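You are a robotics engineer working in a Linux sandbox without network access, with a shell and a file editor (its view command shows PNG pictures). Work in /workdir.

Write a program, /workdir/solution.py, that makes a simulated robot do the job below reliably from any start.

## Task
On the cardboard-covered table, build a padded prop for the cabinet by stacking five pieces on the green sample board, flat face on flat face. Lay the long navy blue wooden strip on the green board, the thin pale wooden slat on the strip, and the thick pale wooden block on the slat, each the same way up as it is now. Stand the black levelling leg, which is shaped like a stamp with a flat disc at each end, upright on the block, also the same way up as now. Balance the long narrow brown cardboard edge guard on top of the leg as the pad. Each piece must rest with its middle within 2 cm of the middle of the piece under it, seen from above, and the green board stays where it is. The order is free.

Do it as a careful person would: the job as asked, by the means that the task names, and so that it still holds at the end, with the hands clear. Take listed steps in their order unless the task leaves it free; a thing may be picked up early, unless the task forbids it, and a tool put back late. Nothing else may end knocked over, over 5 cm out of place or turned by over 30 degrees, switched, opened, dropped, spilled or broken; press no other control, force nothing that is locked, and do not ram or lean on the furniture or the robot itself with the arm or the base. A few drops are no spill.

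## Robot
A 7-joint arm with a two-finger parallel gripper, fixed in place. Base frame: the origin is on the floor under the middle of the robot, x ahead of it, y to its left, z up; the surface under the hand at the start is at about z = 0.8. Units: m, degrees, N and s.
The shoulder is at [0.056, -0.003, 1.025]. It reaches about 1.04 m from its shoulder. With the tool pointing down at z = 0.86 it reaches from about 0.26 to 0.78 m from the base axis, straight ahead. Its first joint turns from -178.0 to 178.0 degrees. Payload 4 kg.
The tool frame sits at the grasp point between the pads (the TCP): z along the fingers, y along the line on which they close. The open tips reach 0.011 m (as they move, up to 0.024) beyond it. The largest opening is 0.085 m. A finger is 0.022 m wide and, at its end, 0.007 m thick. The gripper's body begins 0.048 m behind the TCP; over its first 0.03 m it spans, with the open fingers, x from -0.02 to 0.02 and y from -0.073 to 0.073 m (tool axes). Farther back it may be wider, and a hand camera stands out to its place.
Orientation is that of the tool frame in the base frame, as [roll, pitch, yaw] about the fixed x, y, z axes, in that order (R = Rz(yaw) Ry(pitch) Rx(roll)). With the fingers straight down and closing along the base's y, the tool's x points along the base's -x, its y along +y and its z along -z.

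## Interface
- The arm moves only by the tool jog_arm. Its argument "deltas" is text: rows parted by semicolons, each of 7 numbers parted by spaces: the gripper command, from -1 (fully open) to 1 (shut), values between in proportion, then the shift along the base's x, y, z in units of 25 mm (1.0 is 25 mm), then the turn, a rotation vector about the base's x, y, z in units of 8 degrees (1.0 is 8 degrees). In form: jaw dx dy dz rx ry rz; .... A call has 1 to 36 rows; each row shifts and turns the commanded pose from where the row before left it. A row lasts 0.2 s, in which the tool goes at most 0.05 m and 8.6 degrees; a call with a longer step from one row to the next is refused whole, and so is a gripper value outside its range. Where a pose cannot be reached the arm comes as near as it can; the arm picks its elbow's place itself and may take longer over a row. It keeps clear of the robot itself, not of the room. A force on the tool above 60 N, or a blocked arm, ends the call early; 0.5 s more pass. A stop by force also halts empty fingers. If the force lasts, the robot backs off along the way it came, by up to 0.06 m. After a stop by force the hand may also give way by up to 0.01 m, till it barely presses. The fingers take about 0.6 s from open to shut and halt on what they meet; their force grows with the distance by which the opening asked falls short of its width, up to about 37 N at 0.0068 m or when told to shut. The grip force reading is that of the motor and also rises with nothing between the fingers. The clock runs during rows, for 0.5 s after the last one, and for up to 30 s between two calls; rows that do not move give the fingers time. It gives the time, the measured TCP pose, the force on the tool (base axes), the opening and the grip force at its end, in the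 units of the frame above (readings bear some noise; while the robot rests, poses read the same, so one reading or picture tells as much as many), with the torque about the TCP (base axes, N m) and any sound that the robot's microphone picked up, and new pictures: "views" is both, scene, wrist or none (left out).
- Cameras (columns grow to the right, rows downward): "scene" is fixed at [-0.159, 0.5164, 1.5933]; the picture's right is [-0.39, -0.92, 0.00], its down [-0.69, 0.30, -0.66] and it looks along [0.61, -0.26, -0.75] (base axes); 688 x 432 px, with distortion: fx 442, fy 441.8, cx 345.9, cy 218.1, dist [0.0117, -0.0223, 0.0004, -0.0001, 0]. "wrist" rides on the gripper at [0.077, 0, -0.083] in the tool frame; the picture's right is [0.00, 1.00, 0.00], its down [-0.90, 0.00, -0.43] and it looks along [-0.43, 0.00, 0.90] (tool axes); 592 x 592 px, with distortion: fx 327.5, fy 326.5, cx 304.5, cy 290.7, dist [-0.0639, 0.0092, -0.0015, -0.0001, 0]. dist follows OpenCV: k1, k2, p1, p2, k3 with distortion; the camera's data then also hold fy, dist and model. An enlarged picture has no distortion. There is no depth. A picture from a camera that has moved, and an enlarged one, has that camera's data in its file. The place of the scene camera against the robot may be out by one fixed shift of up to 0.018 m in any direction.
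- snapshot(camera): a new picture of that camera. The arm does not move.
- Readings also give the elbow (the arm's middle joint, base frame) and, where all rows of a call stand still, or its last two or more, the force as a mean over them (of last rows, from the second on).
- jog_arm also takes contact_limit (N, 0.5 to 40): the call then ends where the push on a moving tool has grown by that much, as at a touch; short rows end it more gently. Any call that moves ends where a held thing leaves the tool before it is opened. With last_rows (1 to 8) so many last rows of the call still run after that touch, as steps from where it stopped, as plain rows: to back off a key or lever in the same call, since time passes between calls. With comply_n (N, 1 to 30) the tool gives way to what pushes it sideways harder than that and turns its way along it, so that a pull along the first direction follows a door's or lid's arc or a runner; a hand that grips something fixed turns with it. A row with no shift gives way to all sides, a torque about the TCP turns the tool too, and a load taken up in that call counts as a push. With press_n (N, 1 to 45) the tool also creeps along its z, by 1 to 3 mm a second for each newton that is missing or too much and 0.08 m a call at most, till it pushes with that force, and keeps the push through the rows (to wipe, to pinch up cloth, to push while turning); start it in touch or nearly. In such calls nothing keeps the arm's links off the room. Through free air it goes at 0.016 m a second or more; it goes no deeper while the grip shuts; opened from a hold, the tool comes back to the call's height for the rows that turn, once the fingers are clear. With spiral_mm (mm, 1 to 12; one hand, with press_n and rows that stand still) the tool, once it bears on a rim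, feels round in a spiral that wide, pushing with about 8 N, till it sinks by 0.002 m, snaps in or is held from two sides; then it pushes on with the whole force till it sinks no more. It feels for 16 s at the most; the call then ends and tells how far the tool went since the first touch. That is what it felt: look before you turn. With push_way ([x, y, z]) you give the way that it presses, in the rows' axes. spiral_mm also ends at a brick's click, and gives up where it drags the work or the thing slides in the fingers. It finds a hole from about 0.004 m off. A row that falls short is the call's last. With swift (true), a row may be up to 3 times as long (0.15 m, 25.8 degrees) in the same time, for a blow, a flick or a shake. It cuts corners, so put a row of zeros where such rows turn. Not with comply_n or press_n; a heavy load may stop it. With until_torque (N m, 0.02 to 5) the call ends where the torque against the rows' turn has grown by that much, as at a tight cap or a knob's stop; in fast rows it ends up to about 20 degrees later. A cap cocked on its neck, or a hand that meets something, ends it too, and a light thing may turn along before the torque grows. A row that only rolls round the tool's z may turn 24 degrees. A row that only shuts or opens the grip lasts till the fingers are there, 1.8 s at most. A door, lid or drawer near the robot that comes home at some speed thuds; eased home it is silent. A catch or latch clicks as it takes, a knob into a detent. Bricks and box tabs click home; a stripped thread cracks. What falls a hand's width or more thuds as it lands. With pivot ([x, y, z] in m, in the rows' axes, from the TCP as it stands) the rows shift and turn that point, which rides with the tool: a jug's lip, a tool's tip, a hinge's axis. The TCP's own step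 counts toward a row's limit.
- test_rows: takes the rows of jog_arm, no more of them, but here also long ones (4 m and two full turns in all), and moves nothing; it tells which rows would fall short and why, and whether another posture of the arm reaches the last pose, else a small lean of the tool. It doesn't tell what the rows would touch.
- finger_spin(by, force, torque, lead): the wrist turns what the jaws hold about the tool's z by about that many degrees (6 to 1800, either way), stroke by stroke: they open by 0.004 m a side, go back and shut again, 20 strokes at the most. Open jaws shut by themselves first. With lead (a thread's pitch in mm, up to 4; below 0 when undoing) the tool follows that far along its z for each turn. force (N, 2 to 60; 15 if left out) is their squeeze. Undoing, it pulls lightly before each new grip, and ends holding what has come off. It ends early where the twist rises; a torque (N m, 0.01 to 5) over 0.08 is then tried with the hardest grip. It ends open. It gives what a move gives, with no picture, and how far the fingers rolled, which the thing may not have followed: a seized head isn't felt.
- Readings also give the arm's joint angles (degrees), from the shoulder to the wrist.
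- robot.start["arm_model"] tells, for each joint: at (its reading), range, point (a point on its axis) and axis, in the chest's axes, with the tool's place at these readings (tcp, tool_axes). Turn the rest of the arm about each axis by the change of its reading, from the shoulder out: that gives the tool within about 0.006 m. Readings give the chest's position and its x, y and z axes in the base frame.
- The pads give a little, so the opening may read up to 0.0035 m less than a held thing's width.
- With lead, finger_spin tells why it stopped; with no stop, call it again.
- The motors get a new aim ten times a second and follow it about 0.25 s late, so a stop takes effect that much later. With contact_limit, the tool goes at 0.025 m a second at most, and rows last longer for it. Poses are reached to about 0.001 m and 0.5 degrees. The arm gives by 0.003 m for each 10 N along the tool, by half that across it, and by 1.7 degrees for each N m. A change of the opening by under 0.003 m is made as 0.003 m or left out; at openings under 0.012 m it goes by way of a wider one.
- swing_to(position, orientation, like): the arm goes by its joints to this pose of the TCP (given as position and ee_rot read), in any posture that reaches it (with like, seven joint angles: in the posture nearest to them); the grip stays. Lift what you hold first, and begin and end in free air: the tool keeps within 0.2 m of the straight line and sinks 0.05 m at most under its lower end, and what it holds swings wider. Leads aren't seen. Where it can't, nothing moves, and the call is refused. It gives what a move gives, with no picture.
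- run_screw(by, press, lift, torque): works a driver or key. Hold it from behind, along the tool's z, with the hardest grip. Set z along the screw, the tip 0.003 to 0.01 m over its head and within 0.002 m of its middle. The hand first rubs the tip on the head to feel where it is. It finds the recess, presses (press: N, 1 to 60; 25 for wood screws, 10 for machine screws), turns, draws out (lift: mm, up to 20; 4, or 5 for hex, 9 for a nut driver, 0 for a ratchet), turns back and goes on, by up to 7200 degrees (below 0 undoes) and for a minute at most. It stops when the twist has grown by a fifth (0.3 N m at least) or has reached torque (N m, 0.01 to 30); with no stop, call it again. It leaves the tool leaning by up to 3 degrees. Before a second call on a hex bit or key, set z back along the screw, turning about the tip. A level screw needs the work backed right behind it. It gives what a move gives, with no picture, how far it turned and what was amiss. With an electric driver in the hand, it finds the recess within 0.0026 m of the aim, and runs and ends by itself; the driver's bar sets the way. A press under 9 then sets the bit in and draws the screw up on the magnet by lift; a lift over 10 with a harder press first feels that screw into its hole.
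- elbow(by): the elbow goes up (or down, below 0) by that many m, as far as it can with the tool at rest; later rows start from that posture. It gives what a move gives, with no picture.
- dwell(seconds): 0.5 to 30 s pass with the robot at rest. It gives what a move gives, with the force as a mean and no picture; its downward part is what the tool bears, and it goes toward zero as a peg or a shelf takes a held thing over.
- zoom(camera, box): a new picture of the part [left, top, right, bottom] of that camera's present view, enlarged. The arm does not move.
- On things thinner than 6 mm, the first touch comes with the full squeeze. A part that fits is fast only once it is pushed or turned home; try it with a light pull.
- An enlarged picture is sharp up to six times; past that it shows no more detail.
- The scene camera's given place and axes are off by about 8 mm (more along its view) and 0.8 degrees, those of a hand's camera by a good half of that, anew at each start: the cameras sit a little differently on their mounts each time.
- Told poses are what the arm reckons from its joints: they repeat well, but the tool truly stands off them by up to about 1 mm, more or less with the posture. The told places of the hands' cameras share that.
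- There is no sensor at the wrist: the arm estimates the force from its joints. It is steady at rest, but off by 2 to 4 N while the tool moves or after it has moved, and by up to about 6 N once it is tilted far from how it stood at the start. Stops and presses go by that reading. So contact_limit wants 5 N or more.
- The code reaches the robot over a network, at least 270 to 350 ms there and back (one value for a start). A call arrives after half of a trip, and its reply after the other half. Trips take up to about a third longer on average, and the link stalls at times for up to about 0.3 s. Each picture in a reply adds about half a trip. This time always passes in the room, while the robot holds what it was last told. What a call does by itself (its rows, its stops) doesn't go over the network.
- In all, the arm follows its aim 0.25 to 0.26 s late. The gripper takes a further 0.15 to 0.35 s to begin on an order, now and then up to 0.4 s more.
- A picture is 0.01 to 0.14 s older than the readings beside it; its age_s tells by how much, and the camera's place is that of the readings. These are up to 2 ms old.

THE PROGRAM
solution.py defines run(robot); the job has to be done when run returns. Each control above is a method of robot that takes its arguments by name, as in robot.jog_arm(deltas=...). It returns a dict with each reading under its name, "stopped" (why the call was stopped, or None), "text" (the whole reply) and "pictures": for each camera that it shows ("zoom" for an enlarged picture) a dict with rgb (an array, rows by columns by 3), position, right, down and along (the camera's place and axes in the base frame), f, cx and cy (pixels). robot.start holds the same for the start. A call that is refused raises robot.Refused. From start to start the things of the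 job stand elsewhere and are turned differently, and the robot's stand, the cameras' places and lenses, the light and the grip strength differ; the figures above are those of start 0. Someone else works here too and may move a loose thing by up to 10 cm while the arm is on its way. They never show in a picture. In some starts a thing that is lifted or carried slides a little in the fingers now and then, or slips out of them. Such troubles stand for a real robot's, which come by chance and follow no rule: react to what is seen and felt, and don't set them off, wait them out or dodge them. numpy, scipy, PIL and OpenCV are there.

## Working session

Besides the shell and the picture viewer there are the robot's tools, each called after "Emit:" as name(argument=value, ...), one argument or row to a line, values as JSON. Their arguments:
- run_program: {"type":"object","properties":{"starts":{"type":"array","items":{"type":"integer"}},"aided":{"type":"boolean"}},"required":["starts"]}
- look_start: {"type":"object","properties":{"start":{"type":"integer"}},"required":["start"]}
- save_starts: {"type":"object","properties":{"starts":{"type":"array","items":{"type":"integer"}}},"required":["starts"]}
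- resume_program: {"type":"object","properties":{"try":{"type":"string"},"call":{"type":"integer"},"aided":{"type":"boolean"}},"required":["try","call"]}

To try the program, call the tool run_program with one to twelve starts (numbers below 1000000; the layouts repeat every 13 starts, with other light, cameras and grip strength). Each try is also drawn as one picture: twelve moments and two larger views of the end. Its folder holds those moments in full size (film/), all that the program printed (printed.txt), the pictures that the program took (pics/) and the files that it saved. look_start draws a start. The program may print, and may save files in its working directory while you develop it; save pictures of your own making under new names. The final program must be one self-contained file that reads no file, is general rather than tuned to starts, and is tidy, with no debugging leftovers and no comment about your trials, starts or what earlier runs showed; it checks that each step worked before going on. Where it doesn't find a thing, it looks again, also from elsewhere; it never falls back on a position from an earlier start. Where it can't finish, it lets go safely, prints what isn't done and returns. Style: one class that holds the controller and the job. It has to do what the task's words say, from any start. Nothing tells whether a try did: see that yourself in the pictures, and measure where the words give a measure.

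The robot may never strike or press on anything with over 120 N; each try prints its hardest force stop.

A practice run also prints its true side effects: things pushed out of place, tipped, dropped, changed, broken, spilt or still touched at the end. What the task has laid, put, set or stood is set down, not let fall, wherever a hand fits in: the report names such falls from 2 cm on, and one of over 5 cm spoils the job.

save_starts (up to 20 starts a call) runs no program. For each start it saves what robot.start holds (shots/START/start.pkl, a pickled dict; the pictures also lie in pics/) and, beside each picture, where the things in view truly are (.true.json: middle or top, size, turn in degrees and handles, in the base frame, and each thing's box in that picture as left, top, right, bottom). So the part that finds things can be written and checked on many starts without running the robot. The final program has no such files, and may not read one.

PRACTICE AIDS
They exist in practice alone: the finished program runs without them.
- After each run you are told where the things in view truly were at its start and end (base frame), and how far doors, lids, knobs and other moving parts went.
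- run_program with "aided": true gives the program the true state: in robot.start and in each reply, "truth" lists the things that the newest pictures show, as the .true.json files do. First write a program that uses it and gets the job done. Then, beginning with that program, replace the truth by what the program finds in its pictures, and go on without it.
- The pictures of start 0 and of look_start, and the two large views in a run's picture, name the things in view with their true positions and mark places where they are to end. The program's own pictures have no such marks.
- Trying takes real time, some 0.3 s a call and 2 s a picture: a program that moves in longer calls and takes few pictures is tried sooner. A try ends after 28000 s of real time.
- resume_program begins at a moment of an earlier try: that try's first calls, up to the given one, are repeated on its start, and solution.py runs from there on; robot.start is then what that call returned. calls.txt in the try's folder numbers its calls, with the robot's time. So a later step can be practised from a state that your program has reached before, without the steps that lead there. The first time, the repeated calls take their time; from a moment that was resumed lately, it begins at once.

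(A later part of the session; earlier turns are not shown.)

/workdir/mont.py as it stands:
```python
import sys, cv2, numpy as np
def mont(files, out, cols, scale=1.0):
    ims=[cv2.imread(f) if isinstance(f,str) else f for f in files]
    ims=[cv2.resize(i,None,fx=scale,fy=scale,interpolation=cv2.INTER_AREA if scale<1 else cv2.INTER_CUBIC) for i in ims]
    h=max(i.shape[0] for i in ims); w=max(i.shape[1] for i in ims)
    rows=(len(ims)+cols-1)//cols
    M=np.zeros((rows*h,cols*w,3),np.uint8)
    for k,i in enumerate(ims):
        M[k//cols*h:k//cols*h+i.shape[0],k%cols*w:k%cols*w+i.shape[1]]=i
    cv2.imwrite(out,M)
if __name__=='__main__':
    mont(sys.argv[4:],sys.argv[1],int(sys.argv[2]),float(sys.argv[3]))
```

View /workdir/v/a.png

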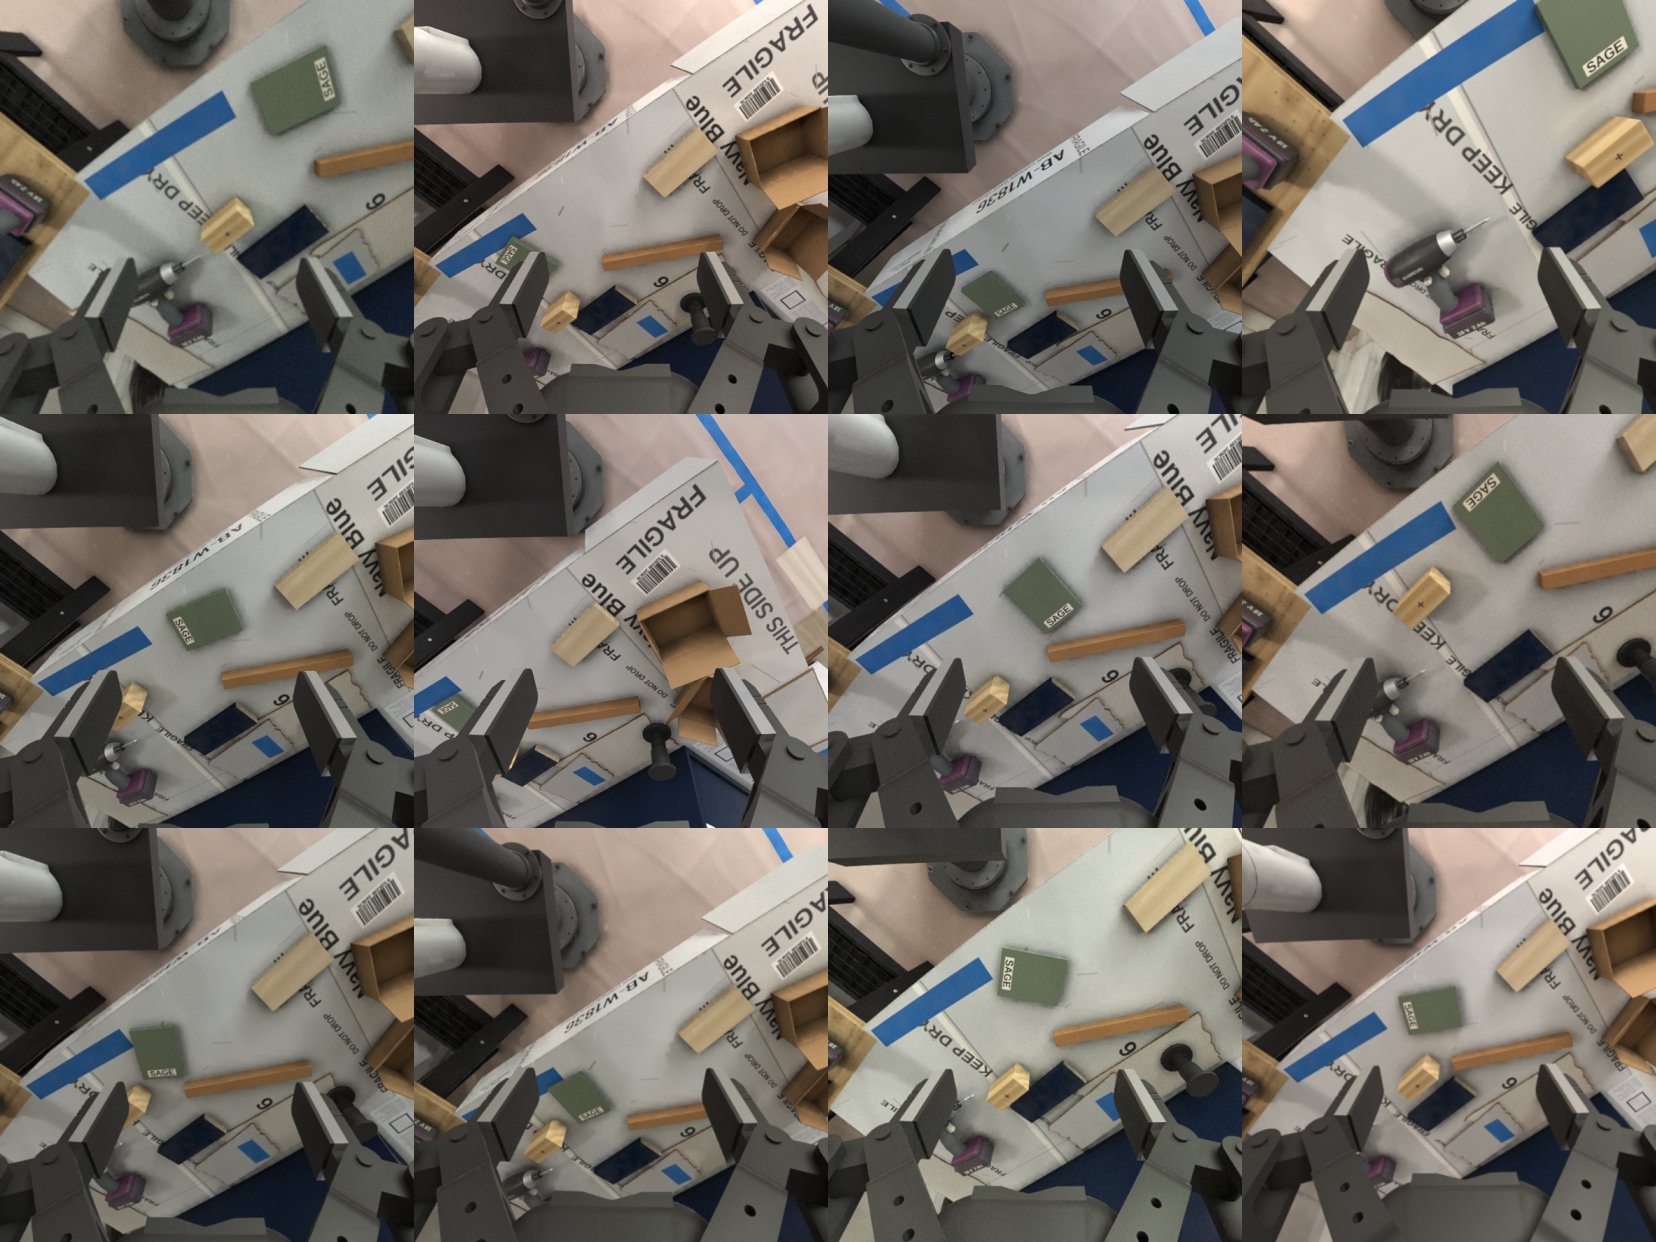

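```bash
cd /workdir; python3 - <<'E'
import json,pickle,numpy as np
from scipy.spatial.transform import Rotation as Rot
np.set_printoptions(precision=3,suppress=True,linewidth=200)
for s in range(20):
    d=pickle.load(open(f'shots/{s}/start.pkl','rb'))
    w=d['pictures']['wrist']
    R=Rot.from_euler('xyz',d['ee_rot'],degrees=True).as_matrix()
    print(s,R.T@(w['position']-d['position']),R.T@w['right'],R.T@w['along'],w['f'],w['fy'],w['cx'],w['cy'],w['dist'], w['model'], d['pictures']['scene']['model'],d['pictures']['scene']['dist'][:2])
E
```

```text
0 [ 0.077  0.001 -0.083] [-0.001  1.    -0.   ] [-0.43   0.     0.903] 327.5 326.5 304.5 290.7 [-0.064  0.009 -0.002 -0.     0.   ] radial radial [ 0.012 -0.022]
1 [ 0.077 -0.001 -0.083] [-0.001  1.    -0.001] [-0.43   0.001  0.903] 327.5 326.5 304.5 290.7 [-0.064  0.009 -0.002 -0.     0.   ] radial radial [ 0.012 -0.022]
2 [ 0.077 -0.001 -0.083] [-0.001  1.     0.   ] [-0.43  -0.001  0.903] 327.5 326.5 304.5 290.7 [-0.064  0.009 -0.002 -0.     0.   ] radial radial [ 0.012 -0.022]
3 [ 0.077 -0.    -0.083] [-0.  1.  0.] [-0.432 -0.     0.902] 327.5 326.5 304.5 290.7 [-0.064  0.009 -0.002 -0.     0.   ] radial radial [ 0.012 -0.022]
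4 [ 0.077  0.001 -0.083] [-0.001  1.    -0.002] [-0.43   0.002  0.903] 327.5 326.5 304.5 290.7 [-0.064  0.009 -0.002 -0.     0.   ] radial radial [ 0.012 -0.022]
5 [ 0.078  0.    -0.083] [ 0.001  1.    -0.001] [-0.432  0.001  0.902] 327.5 326.5 304.5 290.7 [-0.064  0.009 -0.002 -0.     0.   ] radial radial [ 0.012 -0.022]
6 [ 0.077  0.    -0.083] [-0.     1.    -0.001] [-0.43   0.001  0.903] 327.5 326.5 304.5 290.7 [-0.064  0.009 -0.002 -0.     0.   ] radial radial [ 0.012 -0.022]
7 [ 0.077 -0.001 -0.083] [-0.  1. -0.] [-0.429  0.     0.903] 327.5 326.5 304.5 290.7 [-0.064  0.009 -0.002 -0.     0.   ] radial radial [ 0.012 -0.022]
8 [ 0.077 -0.    -0.083] [-0.001  1.     0.   ] [-0.43  -0.001  0.903] 327.5 326.5 304.5 290.7 [-0.064  0.009 -0.002 -0.     0.   ] radial radial [ 0.012 -0.022]
9 [ 0.076 -0.    -0.083] [0.002 1.    0.002] [-0.431 -0.001  0.903] 327.5 326.5 304.5 290.7 [-0.064  0.009 -0.002 -0.     0.   ] radial radial [ 0.012 -0.022]
10 [ 0.076  0.001 -0.083] [0.001 1.    0.001] [-0.432 -0.001  0.902] 327.5 326.5 304.5 290.7 [-0.064  0.009 -0.002 -0.     0.   ] radial radial [ 0.012 -0.022]
11 [ 0.077  0.001 -0.083] [-0.001  1.     0.001] [-0.429 -0.001  0.903] 327.5 326.5 304.5 290.7 [-0.064  0.009 -0.002 -0.     0.   ] radial radial [ 0.012 -0.022]
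12 [ 0.076 -0.    -0.083] [-0.001  1.     0.002] [-0.431 -0.002  0.902] 327.5 326.5 304.5 290.7 [-0.064  0.009 -0.002 -0.     0.   ] radial radial [ 0.012 -0.022]
13 [ 0.076  0.    -0.083] [-0.002  1.    -0.001] [-0.43   0.     0.903] 327.5 326.5 304.5 290.7 [-0.064  0.009 -0.002 -0.     0.   ] radial radial [ 0.012 -0.022]
14 [ 0.076  0.    -0.083] [ 0.  1. -0.] [-0.431  0.001  0.902] 327.5 326.5 304.5 290.7 [-0.064  0.009 -0.002 -0.     0.   ] radial radial [ 0.012 -0.022]
15 [ 0.077  0.    -0.083] [-0.001  1.     0.001] [-0.43  -0.001  0.903] 327.5 326.5 304.5 290.7 [-0.064  0.009 -0.002 -0.     0.   ] radial radial [ 0.012 -0.022]
16 [ 0.077 -0.    -0.083] [-0.  1. -0.] [-0.431  0.     0.902] 327.5 326.5 304.5 290.7 [-0.064  0.009 -0.002 -0.     0.   ] radial radial [ 0.012 -0.022]
17 [ 0.077 -0.    -0.083] [ 0.     1.    -0.001] [-0.43   0.001  0.903] 327.5 326.5 304.5 290.7 [-0.064  0.009 -0.002 -0.     0.   ] radial radial [ 0.012 -0.022]
18 [ 0.077 -0.    -0.083] [ 0.001  1.    -0.001] [-0.432  0.001  0.902] 327.5 326.5 304.5 290.7 [-0.064  0.009 -0.002 -0.     0.   ] radial radial [ 0.012 -0.022]
19 [ 0.077  0.001 -0.083] [-0.001  1.     0.   ] [-0.431 -0.001  0.902] 327.5 326.5 304.5 290.7 [-0.064  0.009 -0.002 -0.     0.   ] radial radial [ 0.012 -0.022]
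```

Emit:
look_start(
  start=6,
)

```text
time: 0.0
position: [0.1931, 0.323, 1.114]
ee_rot: [180.0, 0.0, -179.9]
ft_force: [0.0, 0.0, 0.0]
wrist_torque: [0.0, 0.0, 0.0]
grip_width: 0.0853
grasp_force: 0.0
joint angles: [67.2, 4.8, -0.2, 88.9, 0.0, 86.2, 112.7]
elbow: [0.0791, 0.031, 1.444]
chest position: [-0.0, 0.0001, 1.0248]
chest axes: [[1.0, 0.0004, 0.0], [-0.0004, 1.0, 0.0], [0.0, 0.0, 1.0]]
pictures: runs/002_start6/pics/000_scene.png, runs/002_start6/pics/000_wrist.png
```

View /workdir/runs/002_start6/pics/000_scene.png

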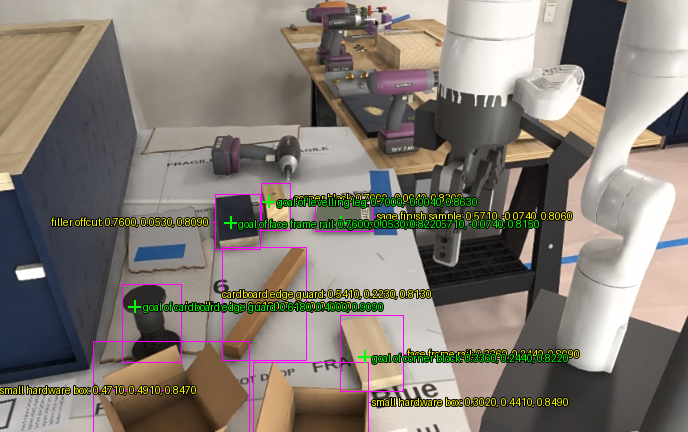

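```bash
cd /workdir; python3 - <<'E'
import cv2,numpy as np,json,pickle
from mont import mont
ims=[]
for s in [4,5,6,11,3,2,12,13]:
    d=pickle.load(open(f'shots/{s}/start.pkl','rb'))
    im=d['pictures']['scene']['rgb'][:,:,::-1]
    for t in json.load(open(f'shots/{s}/pics/000_scene.true.json'))['things']:
        if t['name'].startswith('level'):
            l,tp,r,b=t['box']; cx=(l+r)//2; cy=(tp+b)//2
            p=cv2.copyMakeBorder(im,60,60,60,60,cv2.BORDER_CONSTANT)[cy+10:cy+110,cx+10:cx+110]
            p=(255*(p/255.)**0.6).astype(np.uint8)
            ims.append(p)
mont(ims,'v/a.png',4,4)
E
```

```text
(no output)
```

View /workdir/v/a.png

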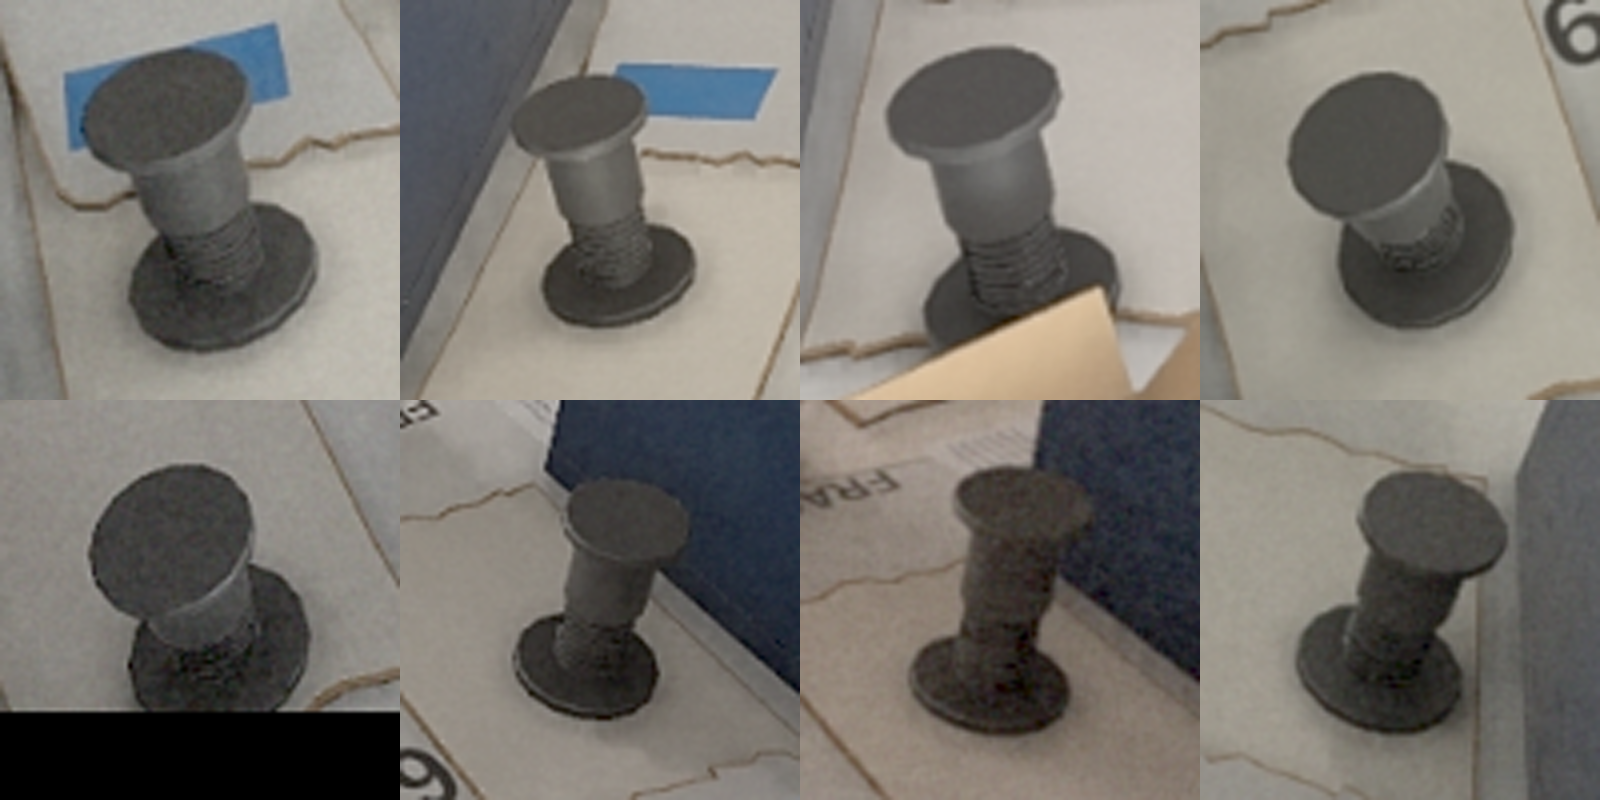

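```bash
cd /workdir; cat > cam.py <<'E'
import numpy as np, cv2, pickle, json
np.set_printoptions(precision=4,suppress=True,linewidth=200)
def K(p): return np.array([[p['f'],0,p['cx']],[0,p.get('fy',p['f']),p['cy']],[0,0,1.]])
def D(p): return np.array(p.get('dist',np.zeros(5)),float)
def Rc(p): return np.stack([p['right'],p['down'],p['along']],1)
def ray(p,uv):
    n=cv2.undistortPoints(np.array(uv,float).reshape(-1,1,2),K(p),D(p)).reshape(-1,2)
    return np.c_[n,np.ones(len(n))]@Rc(p).T
def onz(p,uv,z):
    r=ray(p,uv); return p['position']+r*((z-p['position'][2])/r[:,2:3])
def proj(p,X):
    c=(np.array(X,float).reshape(-1,3)-p['position'])@Rc(p)
    return cv2.projectPoints(c,np.zeros(3),np.zeros(3),K(p),D(p))[0].reshape(-1,2)
def load(s): return pickle.load(open(f'shots/{s}/start.pkl','rb'))
def truth(s):
    T={}
    for c in ('scene','wrist'):
        for t in json.load(open(f'shots/{s}/pics/000_{c}.true.json'))['things']: T[t['name']]=t
    return T
def topdown(p,z=0.8,x0=-0.2,x1=1.1,y0=-0.4,y1=1.0,res=0.002):
    xs=np.arange(x1,x0,-res); ys=np.arange(y1,y0,-res)
    X,Y=np.meshgrid(xs,ys,indexing='ij')
    P=np.stack([X,Y,np.full_like(X,z)],-1).reshape(-1,3)
    c=(P-p['position'])@Rc(p)
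    n=c[:,:2]/c[:,2:]; r2=(n**2).sum(1); k=D(p)
    d=n*(1+k[0]*r2+k[1]*r2**2)[:,None]
    uv=d*[p['f'],p.get('fy',p['f'])]+[p['cx'],p['cy']]
    uv[(c[:,2]<0.01)|(r2>2.2)]=-100
    uv=uv.reshape(X.shape+(2,)).astype(np.float32)
    return cv2.remap(np.ascontiguousarray(p['rgb'][:,:,::-1]),uv[...,0],uv[...,1],cv2.INTER_LINEAR)
E
python3 - <<'E'
from cam import *
from mont import mont
p=load(0)['pictures']['scene']
b=onz(p,[[146,250],[320,53]],0.8); print(b)
for z in np.arange(1.0,1.3,0.02): print(round(z,2),proj(p,[b[0,0],b[0,1],z]))
ims=[]
for s in [0,8,6,3,9,13]:
    im=topdown(load(s)['pictures']['scene'])
    for r in (0.3,0.78): cv2.circle(im,(500,550),int(r/0.002),(0,0,255),1)
    ims.append(im)
mont(ims,'v/a.png',3,0.8)
E
```

```text
[[0.5746 0.6903 0.8   ]
 [1.2449 0.0138 0.8   ]]
1.0 [[110.6008 186.3624]]
1.02 [[106.3612 178.7357]]
1.04 [[101.9685 170.8298]]
1.06 [[ 97.4147 162.6293]]
1.08 [[ 92.6915 154.1181]]
1.1 [[ 87.7902 145.2786]]
1.12 [[ 82.7015 136.0923]]
1.14 [[ 77.4157 126.5393]]
1.16 [[ 71.9229 116.5987]]
1.18 [[ 66.2126 106.2479]]
1.2 [[60.2742 95.4633]]
1.22 [[54.0968 84.2197]]
1.24 [[47.6696 72.4908]]
1.26 [[40.982  60.2492]]
1.28 [[34.024  47.4665]]
1.3 [[26.7869 34.1138]]
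```

View /workdir/v/a.png

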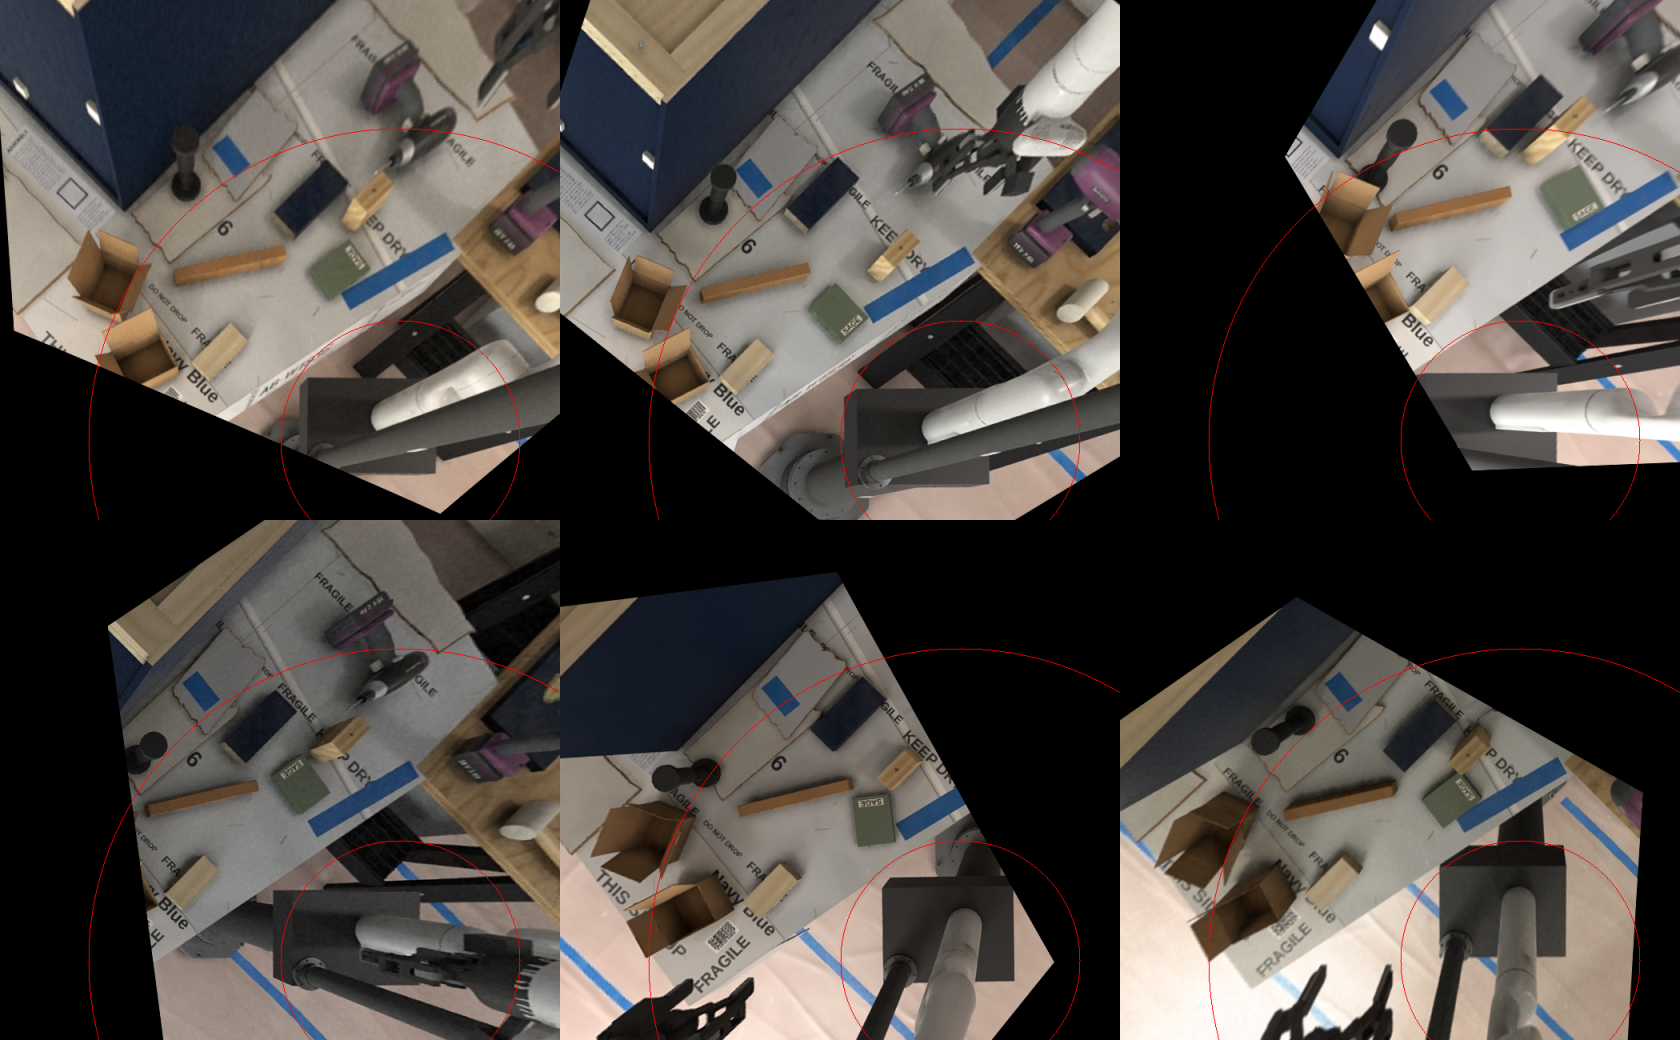

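```bash
cd /workdir; cat > solution.py <<'E'
import numpy as np, pickle, time
from scipy.spatial.transform import Rotation as Rot
def Rz(a): return Rot.from_euler('z',a,degrees=True).as_matrix()
def Ry(a): return Rot.from_euler('y',a,degrees=True).as_matrix()
DOWN=np.diag([1.,-1,-1])
class C:
    def __init__(s,robot):
        s.r=robot; s.last=robot.start; s.jaw=-1; s.log=[]
    def pose(s):
        return np.array(s.last['position']),Rot.from_euler('xyz',s.last['ee_rot'],degrees=True).as_matrix()
    def move(s,p,R,views=None,**k):
        p0,R0=s.pose()
        rv=Rot.from_matrix(R@R0.T).as_rotvec(degrees=True); d=np.array(p)-p0
        n=int(max(1,np.ceil(np.linalg.norm(d)/0.035),np.ceil(np.linalg.norm(rv)/8)))
        row=' '.join(f'{v:.4f}' for v in [s.jaw,*(d/n/0.025),*(rv/n/8)])
        if views: k['views']=views
        s.last=s.r.jog_arm(deltas=';'.join([row]*n),**k)
        p1,R1=s.pose()
        print('move',np.round(p,3),'err',np.round(p1-p,4),np.round(Rot.from_matrix(R1@R.T).as_rotvec(degrees=True),2),s.last['joint angles'],s.last['ft_force'],s.last['time'],s.last['stopped'])
        s.log.append(s.last)
def run(robot):
    c=C(robot)
    print([m for m in dir(robot) if not m.startswith('_')])
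    print(robot.start['truth'])
    for (x,y,z,yaw,tilt) in [(0.4,0.3,1.2,180,0),(0.4,0.3,1.2,135,0),(0.4,0.3,1.2,45,0),(0.45,0.45,1.2,45,0),(0.4,0.3,1.2,-45,0),(0.4,0.3,1.2,45,25)]:
        c.move(np.array([x,y,z]),Rz(yaw)@Ry(-tilt)@DOWN,views='both')
        print(c.last['text'])
        r=robot.dwell(seconds=0.5); print(r['position'],r['ee_rot'])
    r=robot.zoom(camera='wrist',box=[200,100,400,300]); print(r['text'],r.keys(),{k:(v if k!='rgb' else v.shape) for k,v in r['pictures']['zoom'].items()})
    r=robot.zoom(camera='scene',box=[200,100,400,300]); print(r['text'],r.keys(),{k:(v if k!='rgb' else v.shape) for k,v in r['pictures']['zoom'].items()})
    r=robot.snapshot(camera='wrist'); print(r['text'],r.keys())
    r=robot.test_rows(deltas='-1 10 10 -10 0 0 0; -1 8 8 0 0 0 0'); print(r)
    r=robot.test_rows(deltas='-1 1 1 -1 0 0 0'); print(r)
    for j in [-0.8,-0.5,0,0.5,1,-1]:
        r=robot.jog_arm(deltas=f'{j} 0 0 0 0 0 0',views='wrist'); print(j,r['grip_width'],r['grasp_force'],r['time']); c.log.append(r)
    pickle.dump(c.log,open('log.pkl','wb'))
E
```

```text
(no output)
```

Emit:
run_program(
  starts=[0],
  aided=true,
)

```text
start 0: the program ran to its end; ended at 42 s after 23 calls; force stops 0; side effects: none; picture: runs/003_start0/film.png
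truly, at the start (base frame, m): filler offcut middle [0.561, 0.241, 0.809], turned -45.0 degrees; sage finish sample middle [0.397, 0.165, 0.806], turned 38.0 degrees; face frame rail middle [0.194, 0.456, 0.809], turned 45.0 degrees; corner block middle [0.537, 0.113, 0.83], turned -45.0 degrees; levelling leg middle [0.593, 0.54, 0.855], turned -126.0 degrees; cardboard edge guard middle [0.4, 0.435, 0.813], turned -77.0 degrees; compact drill direction switch middle [0.492, -0.252, 0.951], slid to 0.0 (shut 0.0, open 0.008); compact drill middle [0.462, -0.287, 0.93], turned -135.0 degrees
truly, at the end (base frame, m): filler offcut middle [0.561, 0.241, 0.809], turned -45.0 degrees; sage finish sample middle [0.397, 0.165, 0.806], turned 38.0 degrees; face frame rail middle [0.194, 0.456, 0.809], turned 45.0 degrees; corner block middle [0.537, 0.113, 0.83], turned -45.0 degrees; levelling leg middle [0.593, 0.54, 0.855], turned -126.0 degrees; cardboard edge guard middle [0.4, 0.435, 0.813], turned -77.0 degrees
truly, parts that move: compact drill direction switch slides from 0 (shut) to 8 (open) mm: 0 at the start, 0 to 0 on the way, 0 at the end; near hanging rail screw slides from 0 (shut) to 8 (open) mm: 0 at the start, 0 to 0 on the way, 0 at the end
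84, -0.2614, -0.7494]), 'f': 957.5, 'cx': 443.1, 'cy': 255.8, 'age_s': 0.081, 'rgb': (433, 688, 3)}
taken dict_keys(['stopped', 'text', 'taken', 'truth', 'pictures'])
{'stopped': None, 'text': 'would fall short: row 2 (row 2: joint 4 at its end (1 is at the shoulder); short by 0.252 m and 0.0 degrees; no clear posture reaches the last pose from here)', 'would fall short': 'row 2 (row 2: joint 4 at its end (1 is at the shoulder); short by 0.252 m and 0.0 degrees; no clear posture reaches the last pose from here)', 'truth': [{'name': 'filler offcut', 'centre': [0.561, 0.241, 0.809], 'size': [0.18, 0.076, 0.019], 'yaw': -45.0, 'tilt': 0, 'foot_top_z': [0.8, 0.819]}, {'name': 'sage finish sample', 'centre': [0.397, 0.165, 0.806], 'size': [0.09, 0.12, 0.012], 'yaw': 38.0, 'tilt': 0, 'foot_top_z': [0.8, 0.812]}, {'name': 'face frame rail', 'centre': [0.194, 0.456, 0.809], 'size': [0.06, 0.019, 0.13], 'yaw': 45.0, 'tilt': 90, 'foot_top_z': [0.8, 0.819]}, {'name': 'corner block', 'centre': [0.537, 0.113, 0.83], 'size': [0.09, 0.044, 0.06], 'yaw': -45.0, 'tilt': 0, 'foot_top_z': [0.8, 0.86]}, {'name': 'levelling leg', 'centre': [0.593, 0.54, 0.855], 'size': [0.072, 0.072, 0.102], 'yaw': -126.0, 'tilt': 0, 'foot_top_z': [0.804, 0.906]}, {'name': 'cardboard edge guard', 'centre': [0.4, 0.435, 0.813], 'size': [0.27, 0.028, 0.026], 'yaw': -77.0, 'tilt': 0, 'foot_top_z': [0.8, 0.826]}], 'pictures': {}}
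{'stopped': None, 'text': 'every row is in reach', 'every row is in reach': '', 'truth': [{'name': 'filler offcut', 'centre': [0.561, 0.241, 0.809], 'size': [0.18, 0.076, 0.019], 'yaw': -45.0, 'tilt': 0, 'foot_top_z': [0.8, 0.819]}, {'name': 'sage finish sample', 'centre': [0.397, 0.165, 0.806], 'size': [0.09, 0.12, 0.012], 'yaw': 38.0, 'tilt': 0, 'foot_top_z': [0.8, 0.812]}, {'name': 'face frame rail', 'centre': [0.194, 0.456, 0.809], 'size': [0.06, 0.019, 0.13], 'yaw': 45.0, 'tilt': 90, 'foot_top_z': [0.8, 0.819]}, {'name': 'corner block', 'centre': [0.537, 0.113, 0.83], 'size': [0.09, 0.044, 0.06], 'yaw': -45.0, 'tilt': 0, 'foot_top_z': [0.8, 0.86]}, {'name': 'levelling leg', 'centre': [0.593, 0.54, 0.855], 'size': [0.072, 0.072, 0.102], 'yaw': -126.0, 'tilt': 0, 'foot_top_z': [0.804, 0.906]}, {'name': 'cardboard edge guard', 'centre': [0.4, 0.435, 0.813], 'size': [0.27, 0.028, 0.026], 'yaw': -77.0, 'tilt': 0, 'foot_top_z': [0.8, 0.826]}], 'pictures': {}}
-0.8 0.0772 0.0 32.4
-0.5 0.0639 0.2 33.9
0 0.0418 0.1 35.6
0.5 0.0211 0.1 37.3
1 0.0 27.8 38.9
-1 0.0853 0.2 41.2
```

```bash
cd /workdir; ls -R runs/003_start0 | head -60; cut -c1-330 runs/003_start0/printed.txt | grep -v -e '^chest' -e '^elbow' -e '^wrist_t' -e '^grasp' -e '^grip' | head -70; cat runs/003_start0/calls.txt | cut -c1-150; ls
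```

```text
runs/003_start0:
calls.txt
film
film.png
log.pkl
pics
printed.txt
solution.py

runs/003_start0/film:
00_0s.png
01_3s.png
02_7s.png
03_7s.png
04_12s.png
05_16s.png
06_21s.png
07_26s.png
08_32s.png
09_32s.png
10_39s.png
11_42s.png

runs/003_start0/pics:
000_scene.json
000_scene.png
000_wrist.json
000_wrist.png
001_scene.json
001_scene.png
001_wrist.json
001_wrist.png
003_scene.json
003_scene.png
003_wrist.json
003_wrist.png
005_scene.json
005_scene.png
005_wrist.json
005_wrist.png
007_scene.json
007_scene.png
007_wrist.json
007_wrist.png
009_scene.json
009_scene.png
009_wrist.json
009_wrist.png
011_scene.json
011_scene.png
011_wrist.json
011_wrist.png
013_zoom.json
013_zoom.png
014_zoom.json
014_zoom.png
015_wrist.json
015_wrist.png
018_wrist.json
018_wrist.png
['Refused', 'start']
[{'name': 'filler offcut', 'centre': [0.561, 0.241, 0.809], 'size': [0.18, 0.076, 0.019], 'yaw': -45.0, 'tilt': 0, 'foot_top_z': [0.8, 0.819]}, {'name': 'sage finish sample', 'centre': [0.397, 0.165, 0.806], 'size': [0.09, 0.12, 0.012], 'yaw': 38.0, 'tilt': 0, 'foot_top_z': [0.8, 0.812]}, {'name': 'face frame rail', 'centre': [0
move [0.4 0.3 1.2] err [ 0.0004 -0.0009  0.001 ] [ 0.1 -0.1  0. ] [13.0, 31.5, -66.2, 50.1, 31.3, 112.5, 117.5] [-0.2, 0.8, -2.6] 2.7 None
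time: 2.7
position: [0.4004, 0.2991, 1.201]
ee_rot: [179.9, 0.1, -180.0]
ft_force: [-0.2, 0.8, -2.6]
joint angles: [13.0, 31.5, -66.2, 50.1, 31.3, 112.5, 117.5]
joints allow a turn about the tool's z of: [310.0, -60.0]
[0.4004, 0.2991, 1.2009] [179.9, 0.1, -180.0]
move [0.4 0.3 1.2] err [-0.0004  0.0009 -0.0012] [-0.07  0.07  0.2 ] [16.4, 28.6, -54.7, 50.4, 24.7, 110.4, 76.8] [0.8, 1.1, -1.7] 7.3 None
time: 7.3
position: [0.3996, 0.3009, 1.1988]
ee_rot: [-179.9, 0.0, 135.2]
ft_force: [0.8, 1.1, -1.7]
joint angles: [16.4, 28.6, -54.7, 50.4, 24.7, 110.4, 76.8]
joints allow a turn about the tool's z of: [270.0, -110.0]
[0.3997, 0.3008, 1.1988] [-179.9, 0.0, 135.2]
move [0.4 0.3 1.2] err [-0.0002 -0.0006  0.0002] [-0.14 -0.28 -0.4 ] [23.8, 24.3, -34.7, 50.9, 14.6, 108.2, -6.8] [-0.4, 0.6, -0.5] 12.3 None
time: 12.3
position: [0.3998, 0.2994, 1.2002]
ee_rot: [179.7, -0.1, 44.6]
ft_force: [-0.4, 0.6, -0.5]
joint angles: [23.8, 24.3, -34.7, 50.9, 14.6, 108.2, -6.8]
joints allow a turn about the tool's z of: [180.0, -200.0]
[0.3999, 0.2994, 1.1999] [179.7, -0.1, 44.8]
move [0.45 0.45 1.2 ] err [-0.0221 -0.0644 -0.0008] [ 0.42 -0.28 -0.1 ] [45.1, 37.0, -4.3, 25.2, 2.9, 117.4, -2.3] [-1.1, 1.7, -0.1] 16.3 None
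time: 16.3
position: [0.4279, 0.3856, 1.1992]
ee_rot: [-179.9, -0.5, 44.9]
ft_force: [-1.1, 1.7, -0.1]
joint angles: [45.1, 37.0, -4.3, 25.2, 2.9, 117.4, -2.3]
out of reach, approached as far as the arm can: row 3 (row 3: joint 6 at its end (1 is at the shoulder); short by 0.005 m and 0.0 degrees)
joints allow a turn about the tool's z of: [180.0, -180.0]
[0.4279, 0.3854, 1.1993] [-179.9, -0.6, 44.9]
move [0.4 0.3 1.2] err [-0.0002 -0.0004  0.0002] [ 0.07  0.07 -0.1 ] [47.1, 21.2, 11.0, 51.8, -4.3, 107.3, -83.2] [-0.3, -0.1, 0.3] 21.4 None
time: 21.4
position: [0.3998, 0.2996, 1.2002]
ee_rot: [-180.0, 0.1, -45.1]
ft_force: [-0.3, -0.1, 0.3]
joint angles: [47.1, 21.2, 11.0, 51.8, -4.3, 107.3, -83.2]
joints allow a turn about the tool's z of: [100.0, -280.0]
[0.4, 0.2999, 1.2002] [179.9, 0.1, -44.9]
move [0.4 0.3 1.2] err [ 0.     -0.0003  0.0009] [ 0.07 -0.07  0.2 ] [40.4, 1.4, 0.9, 82.1, -2.5, 71.6, 5.9] [-0.5, 0.6, -0.1] 26.5 None
time: 26.5
position: [0.4, 0.2997, 1.2009]
ee_rot: [180.0, -25.1, 45.2]
ft_force: [-0.5, 0.6, -0.1]
joint angles: [40.4, 1.4, 0.9, 82.1, -2.5, 71.6, 5.9]
joints allow a turn about the tool's z of: [180.0, -170.0]
[0.4007, 0.3003, 1.201] [179.9, -25.1, 45.3]
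2.88 times; it has an f, cx and cy of its own dict_keys(['stopped', 'text', '2.88 times; it has an f, cx and cy of its own', 'truth', 'pictures']) {'position': array([0.4247, 0.3256, 1.3085]), 'right': array([ 0.71  , -0.7042,  0.0012]), 'down': array([-0.7042, -0.7099,  0.0071]), 'along': array([-0.0042, -0.0059, -1.    ]), 'f'
2.17 times; it has an f, cx and cy of its own dict_keys(['stopped', 'text', '2.17 times; it has an f, cx and cy of its own', 'truth', 'pictures']) {'position': array([-0.159 ,  0.5164,  1.5933]), 'right': array([-0.3948, -0.9187,  0.    ]), 'down': array([-0.6885,  0.2959, -0.6622]), 'along': array([ 0.6084, -0.2614, -0.7494]), 
taken dict_keys(['stopped', 'text', 'taken', 'truth', 'pictures'])
{'stopped': None, 'text': 'would fall short: row 2 (row 2: joint 4 at its end (1 is at the shoulder); short by 0.252 m and 0.0 degrees; no clear posture reaches the last pose from here)', 'would fall short': 'row 2 (row 2: joint 4 at its end (1 is at the shoulder); short by 0.252 m and 0.0 degrees; no clear posture reaches the l
{'stopped': None, 'text': 'every row is in reach', 'every row is in reach': '', 'truth': [{'name': 'filler offcut', 'centre': [0.561, 0.241, 0.809], 'size': [0.18, 0.076, 0.019], 'yaw': -45.0, 'tilt': 0, 'foot_top_z': [0.8, 0.819]}, {'name': 'sage finish sample', 'centre': [0.397, 0.165, 0.806], 'size': [0.09, 0.12, 0.012], 'yaw
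-0.8 0.0772 0.0 32.4
-0.5 0.0639 0.2 33.9
0 0.0418 0.1 35.6
0.5 0.0211 0.1 37.3
1 0.0 27.8 38.9
-1 0.0853 0.2 41.2
1 2.7 s jog_arm
2 4.5 s dwell
3 7.3 s jog_arm
4 9.1 s dwell
5 12.3 s jog_arm
6 14.1 s dwell
7 16.3 s jog_arm
8 18.1 s dwell
9 21.4 s jog_arm
10 23.2 s dwell
11 26.5 s jog_arm
12 28.2 s dwell
13 28.6 s zoom
14 29.2 s zoom
15 29.8 s snapshot
16 30.3 s test_rows
17 30.8 s test_rows
18 32.4 s jog_arm
19 33.9 s jog_arm
20 35.6 s jog_arm
21 37.3 s jog_arm
22 38.9 s jog_arm
23 41.2 s jog_arm
cam.py
mont.py
pics
runs
shots
solution.py
start0
v
```

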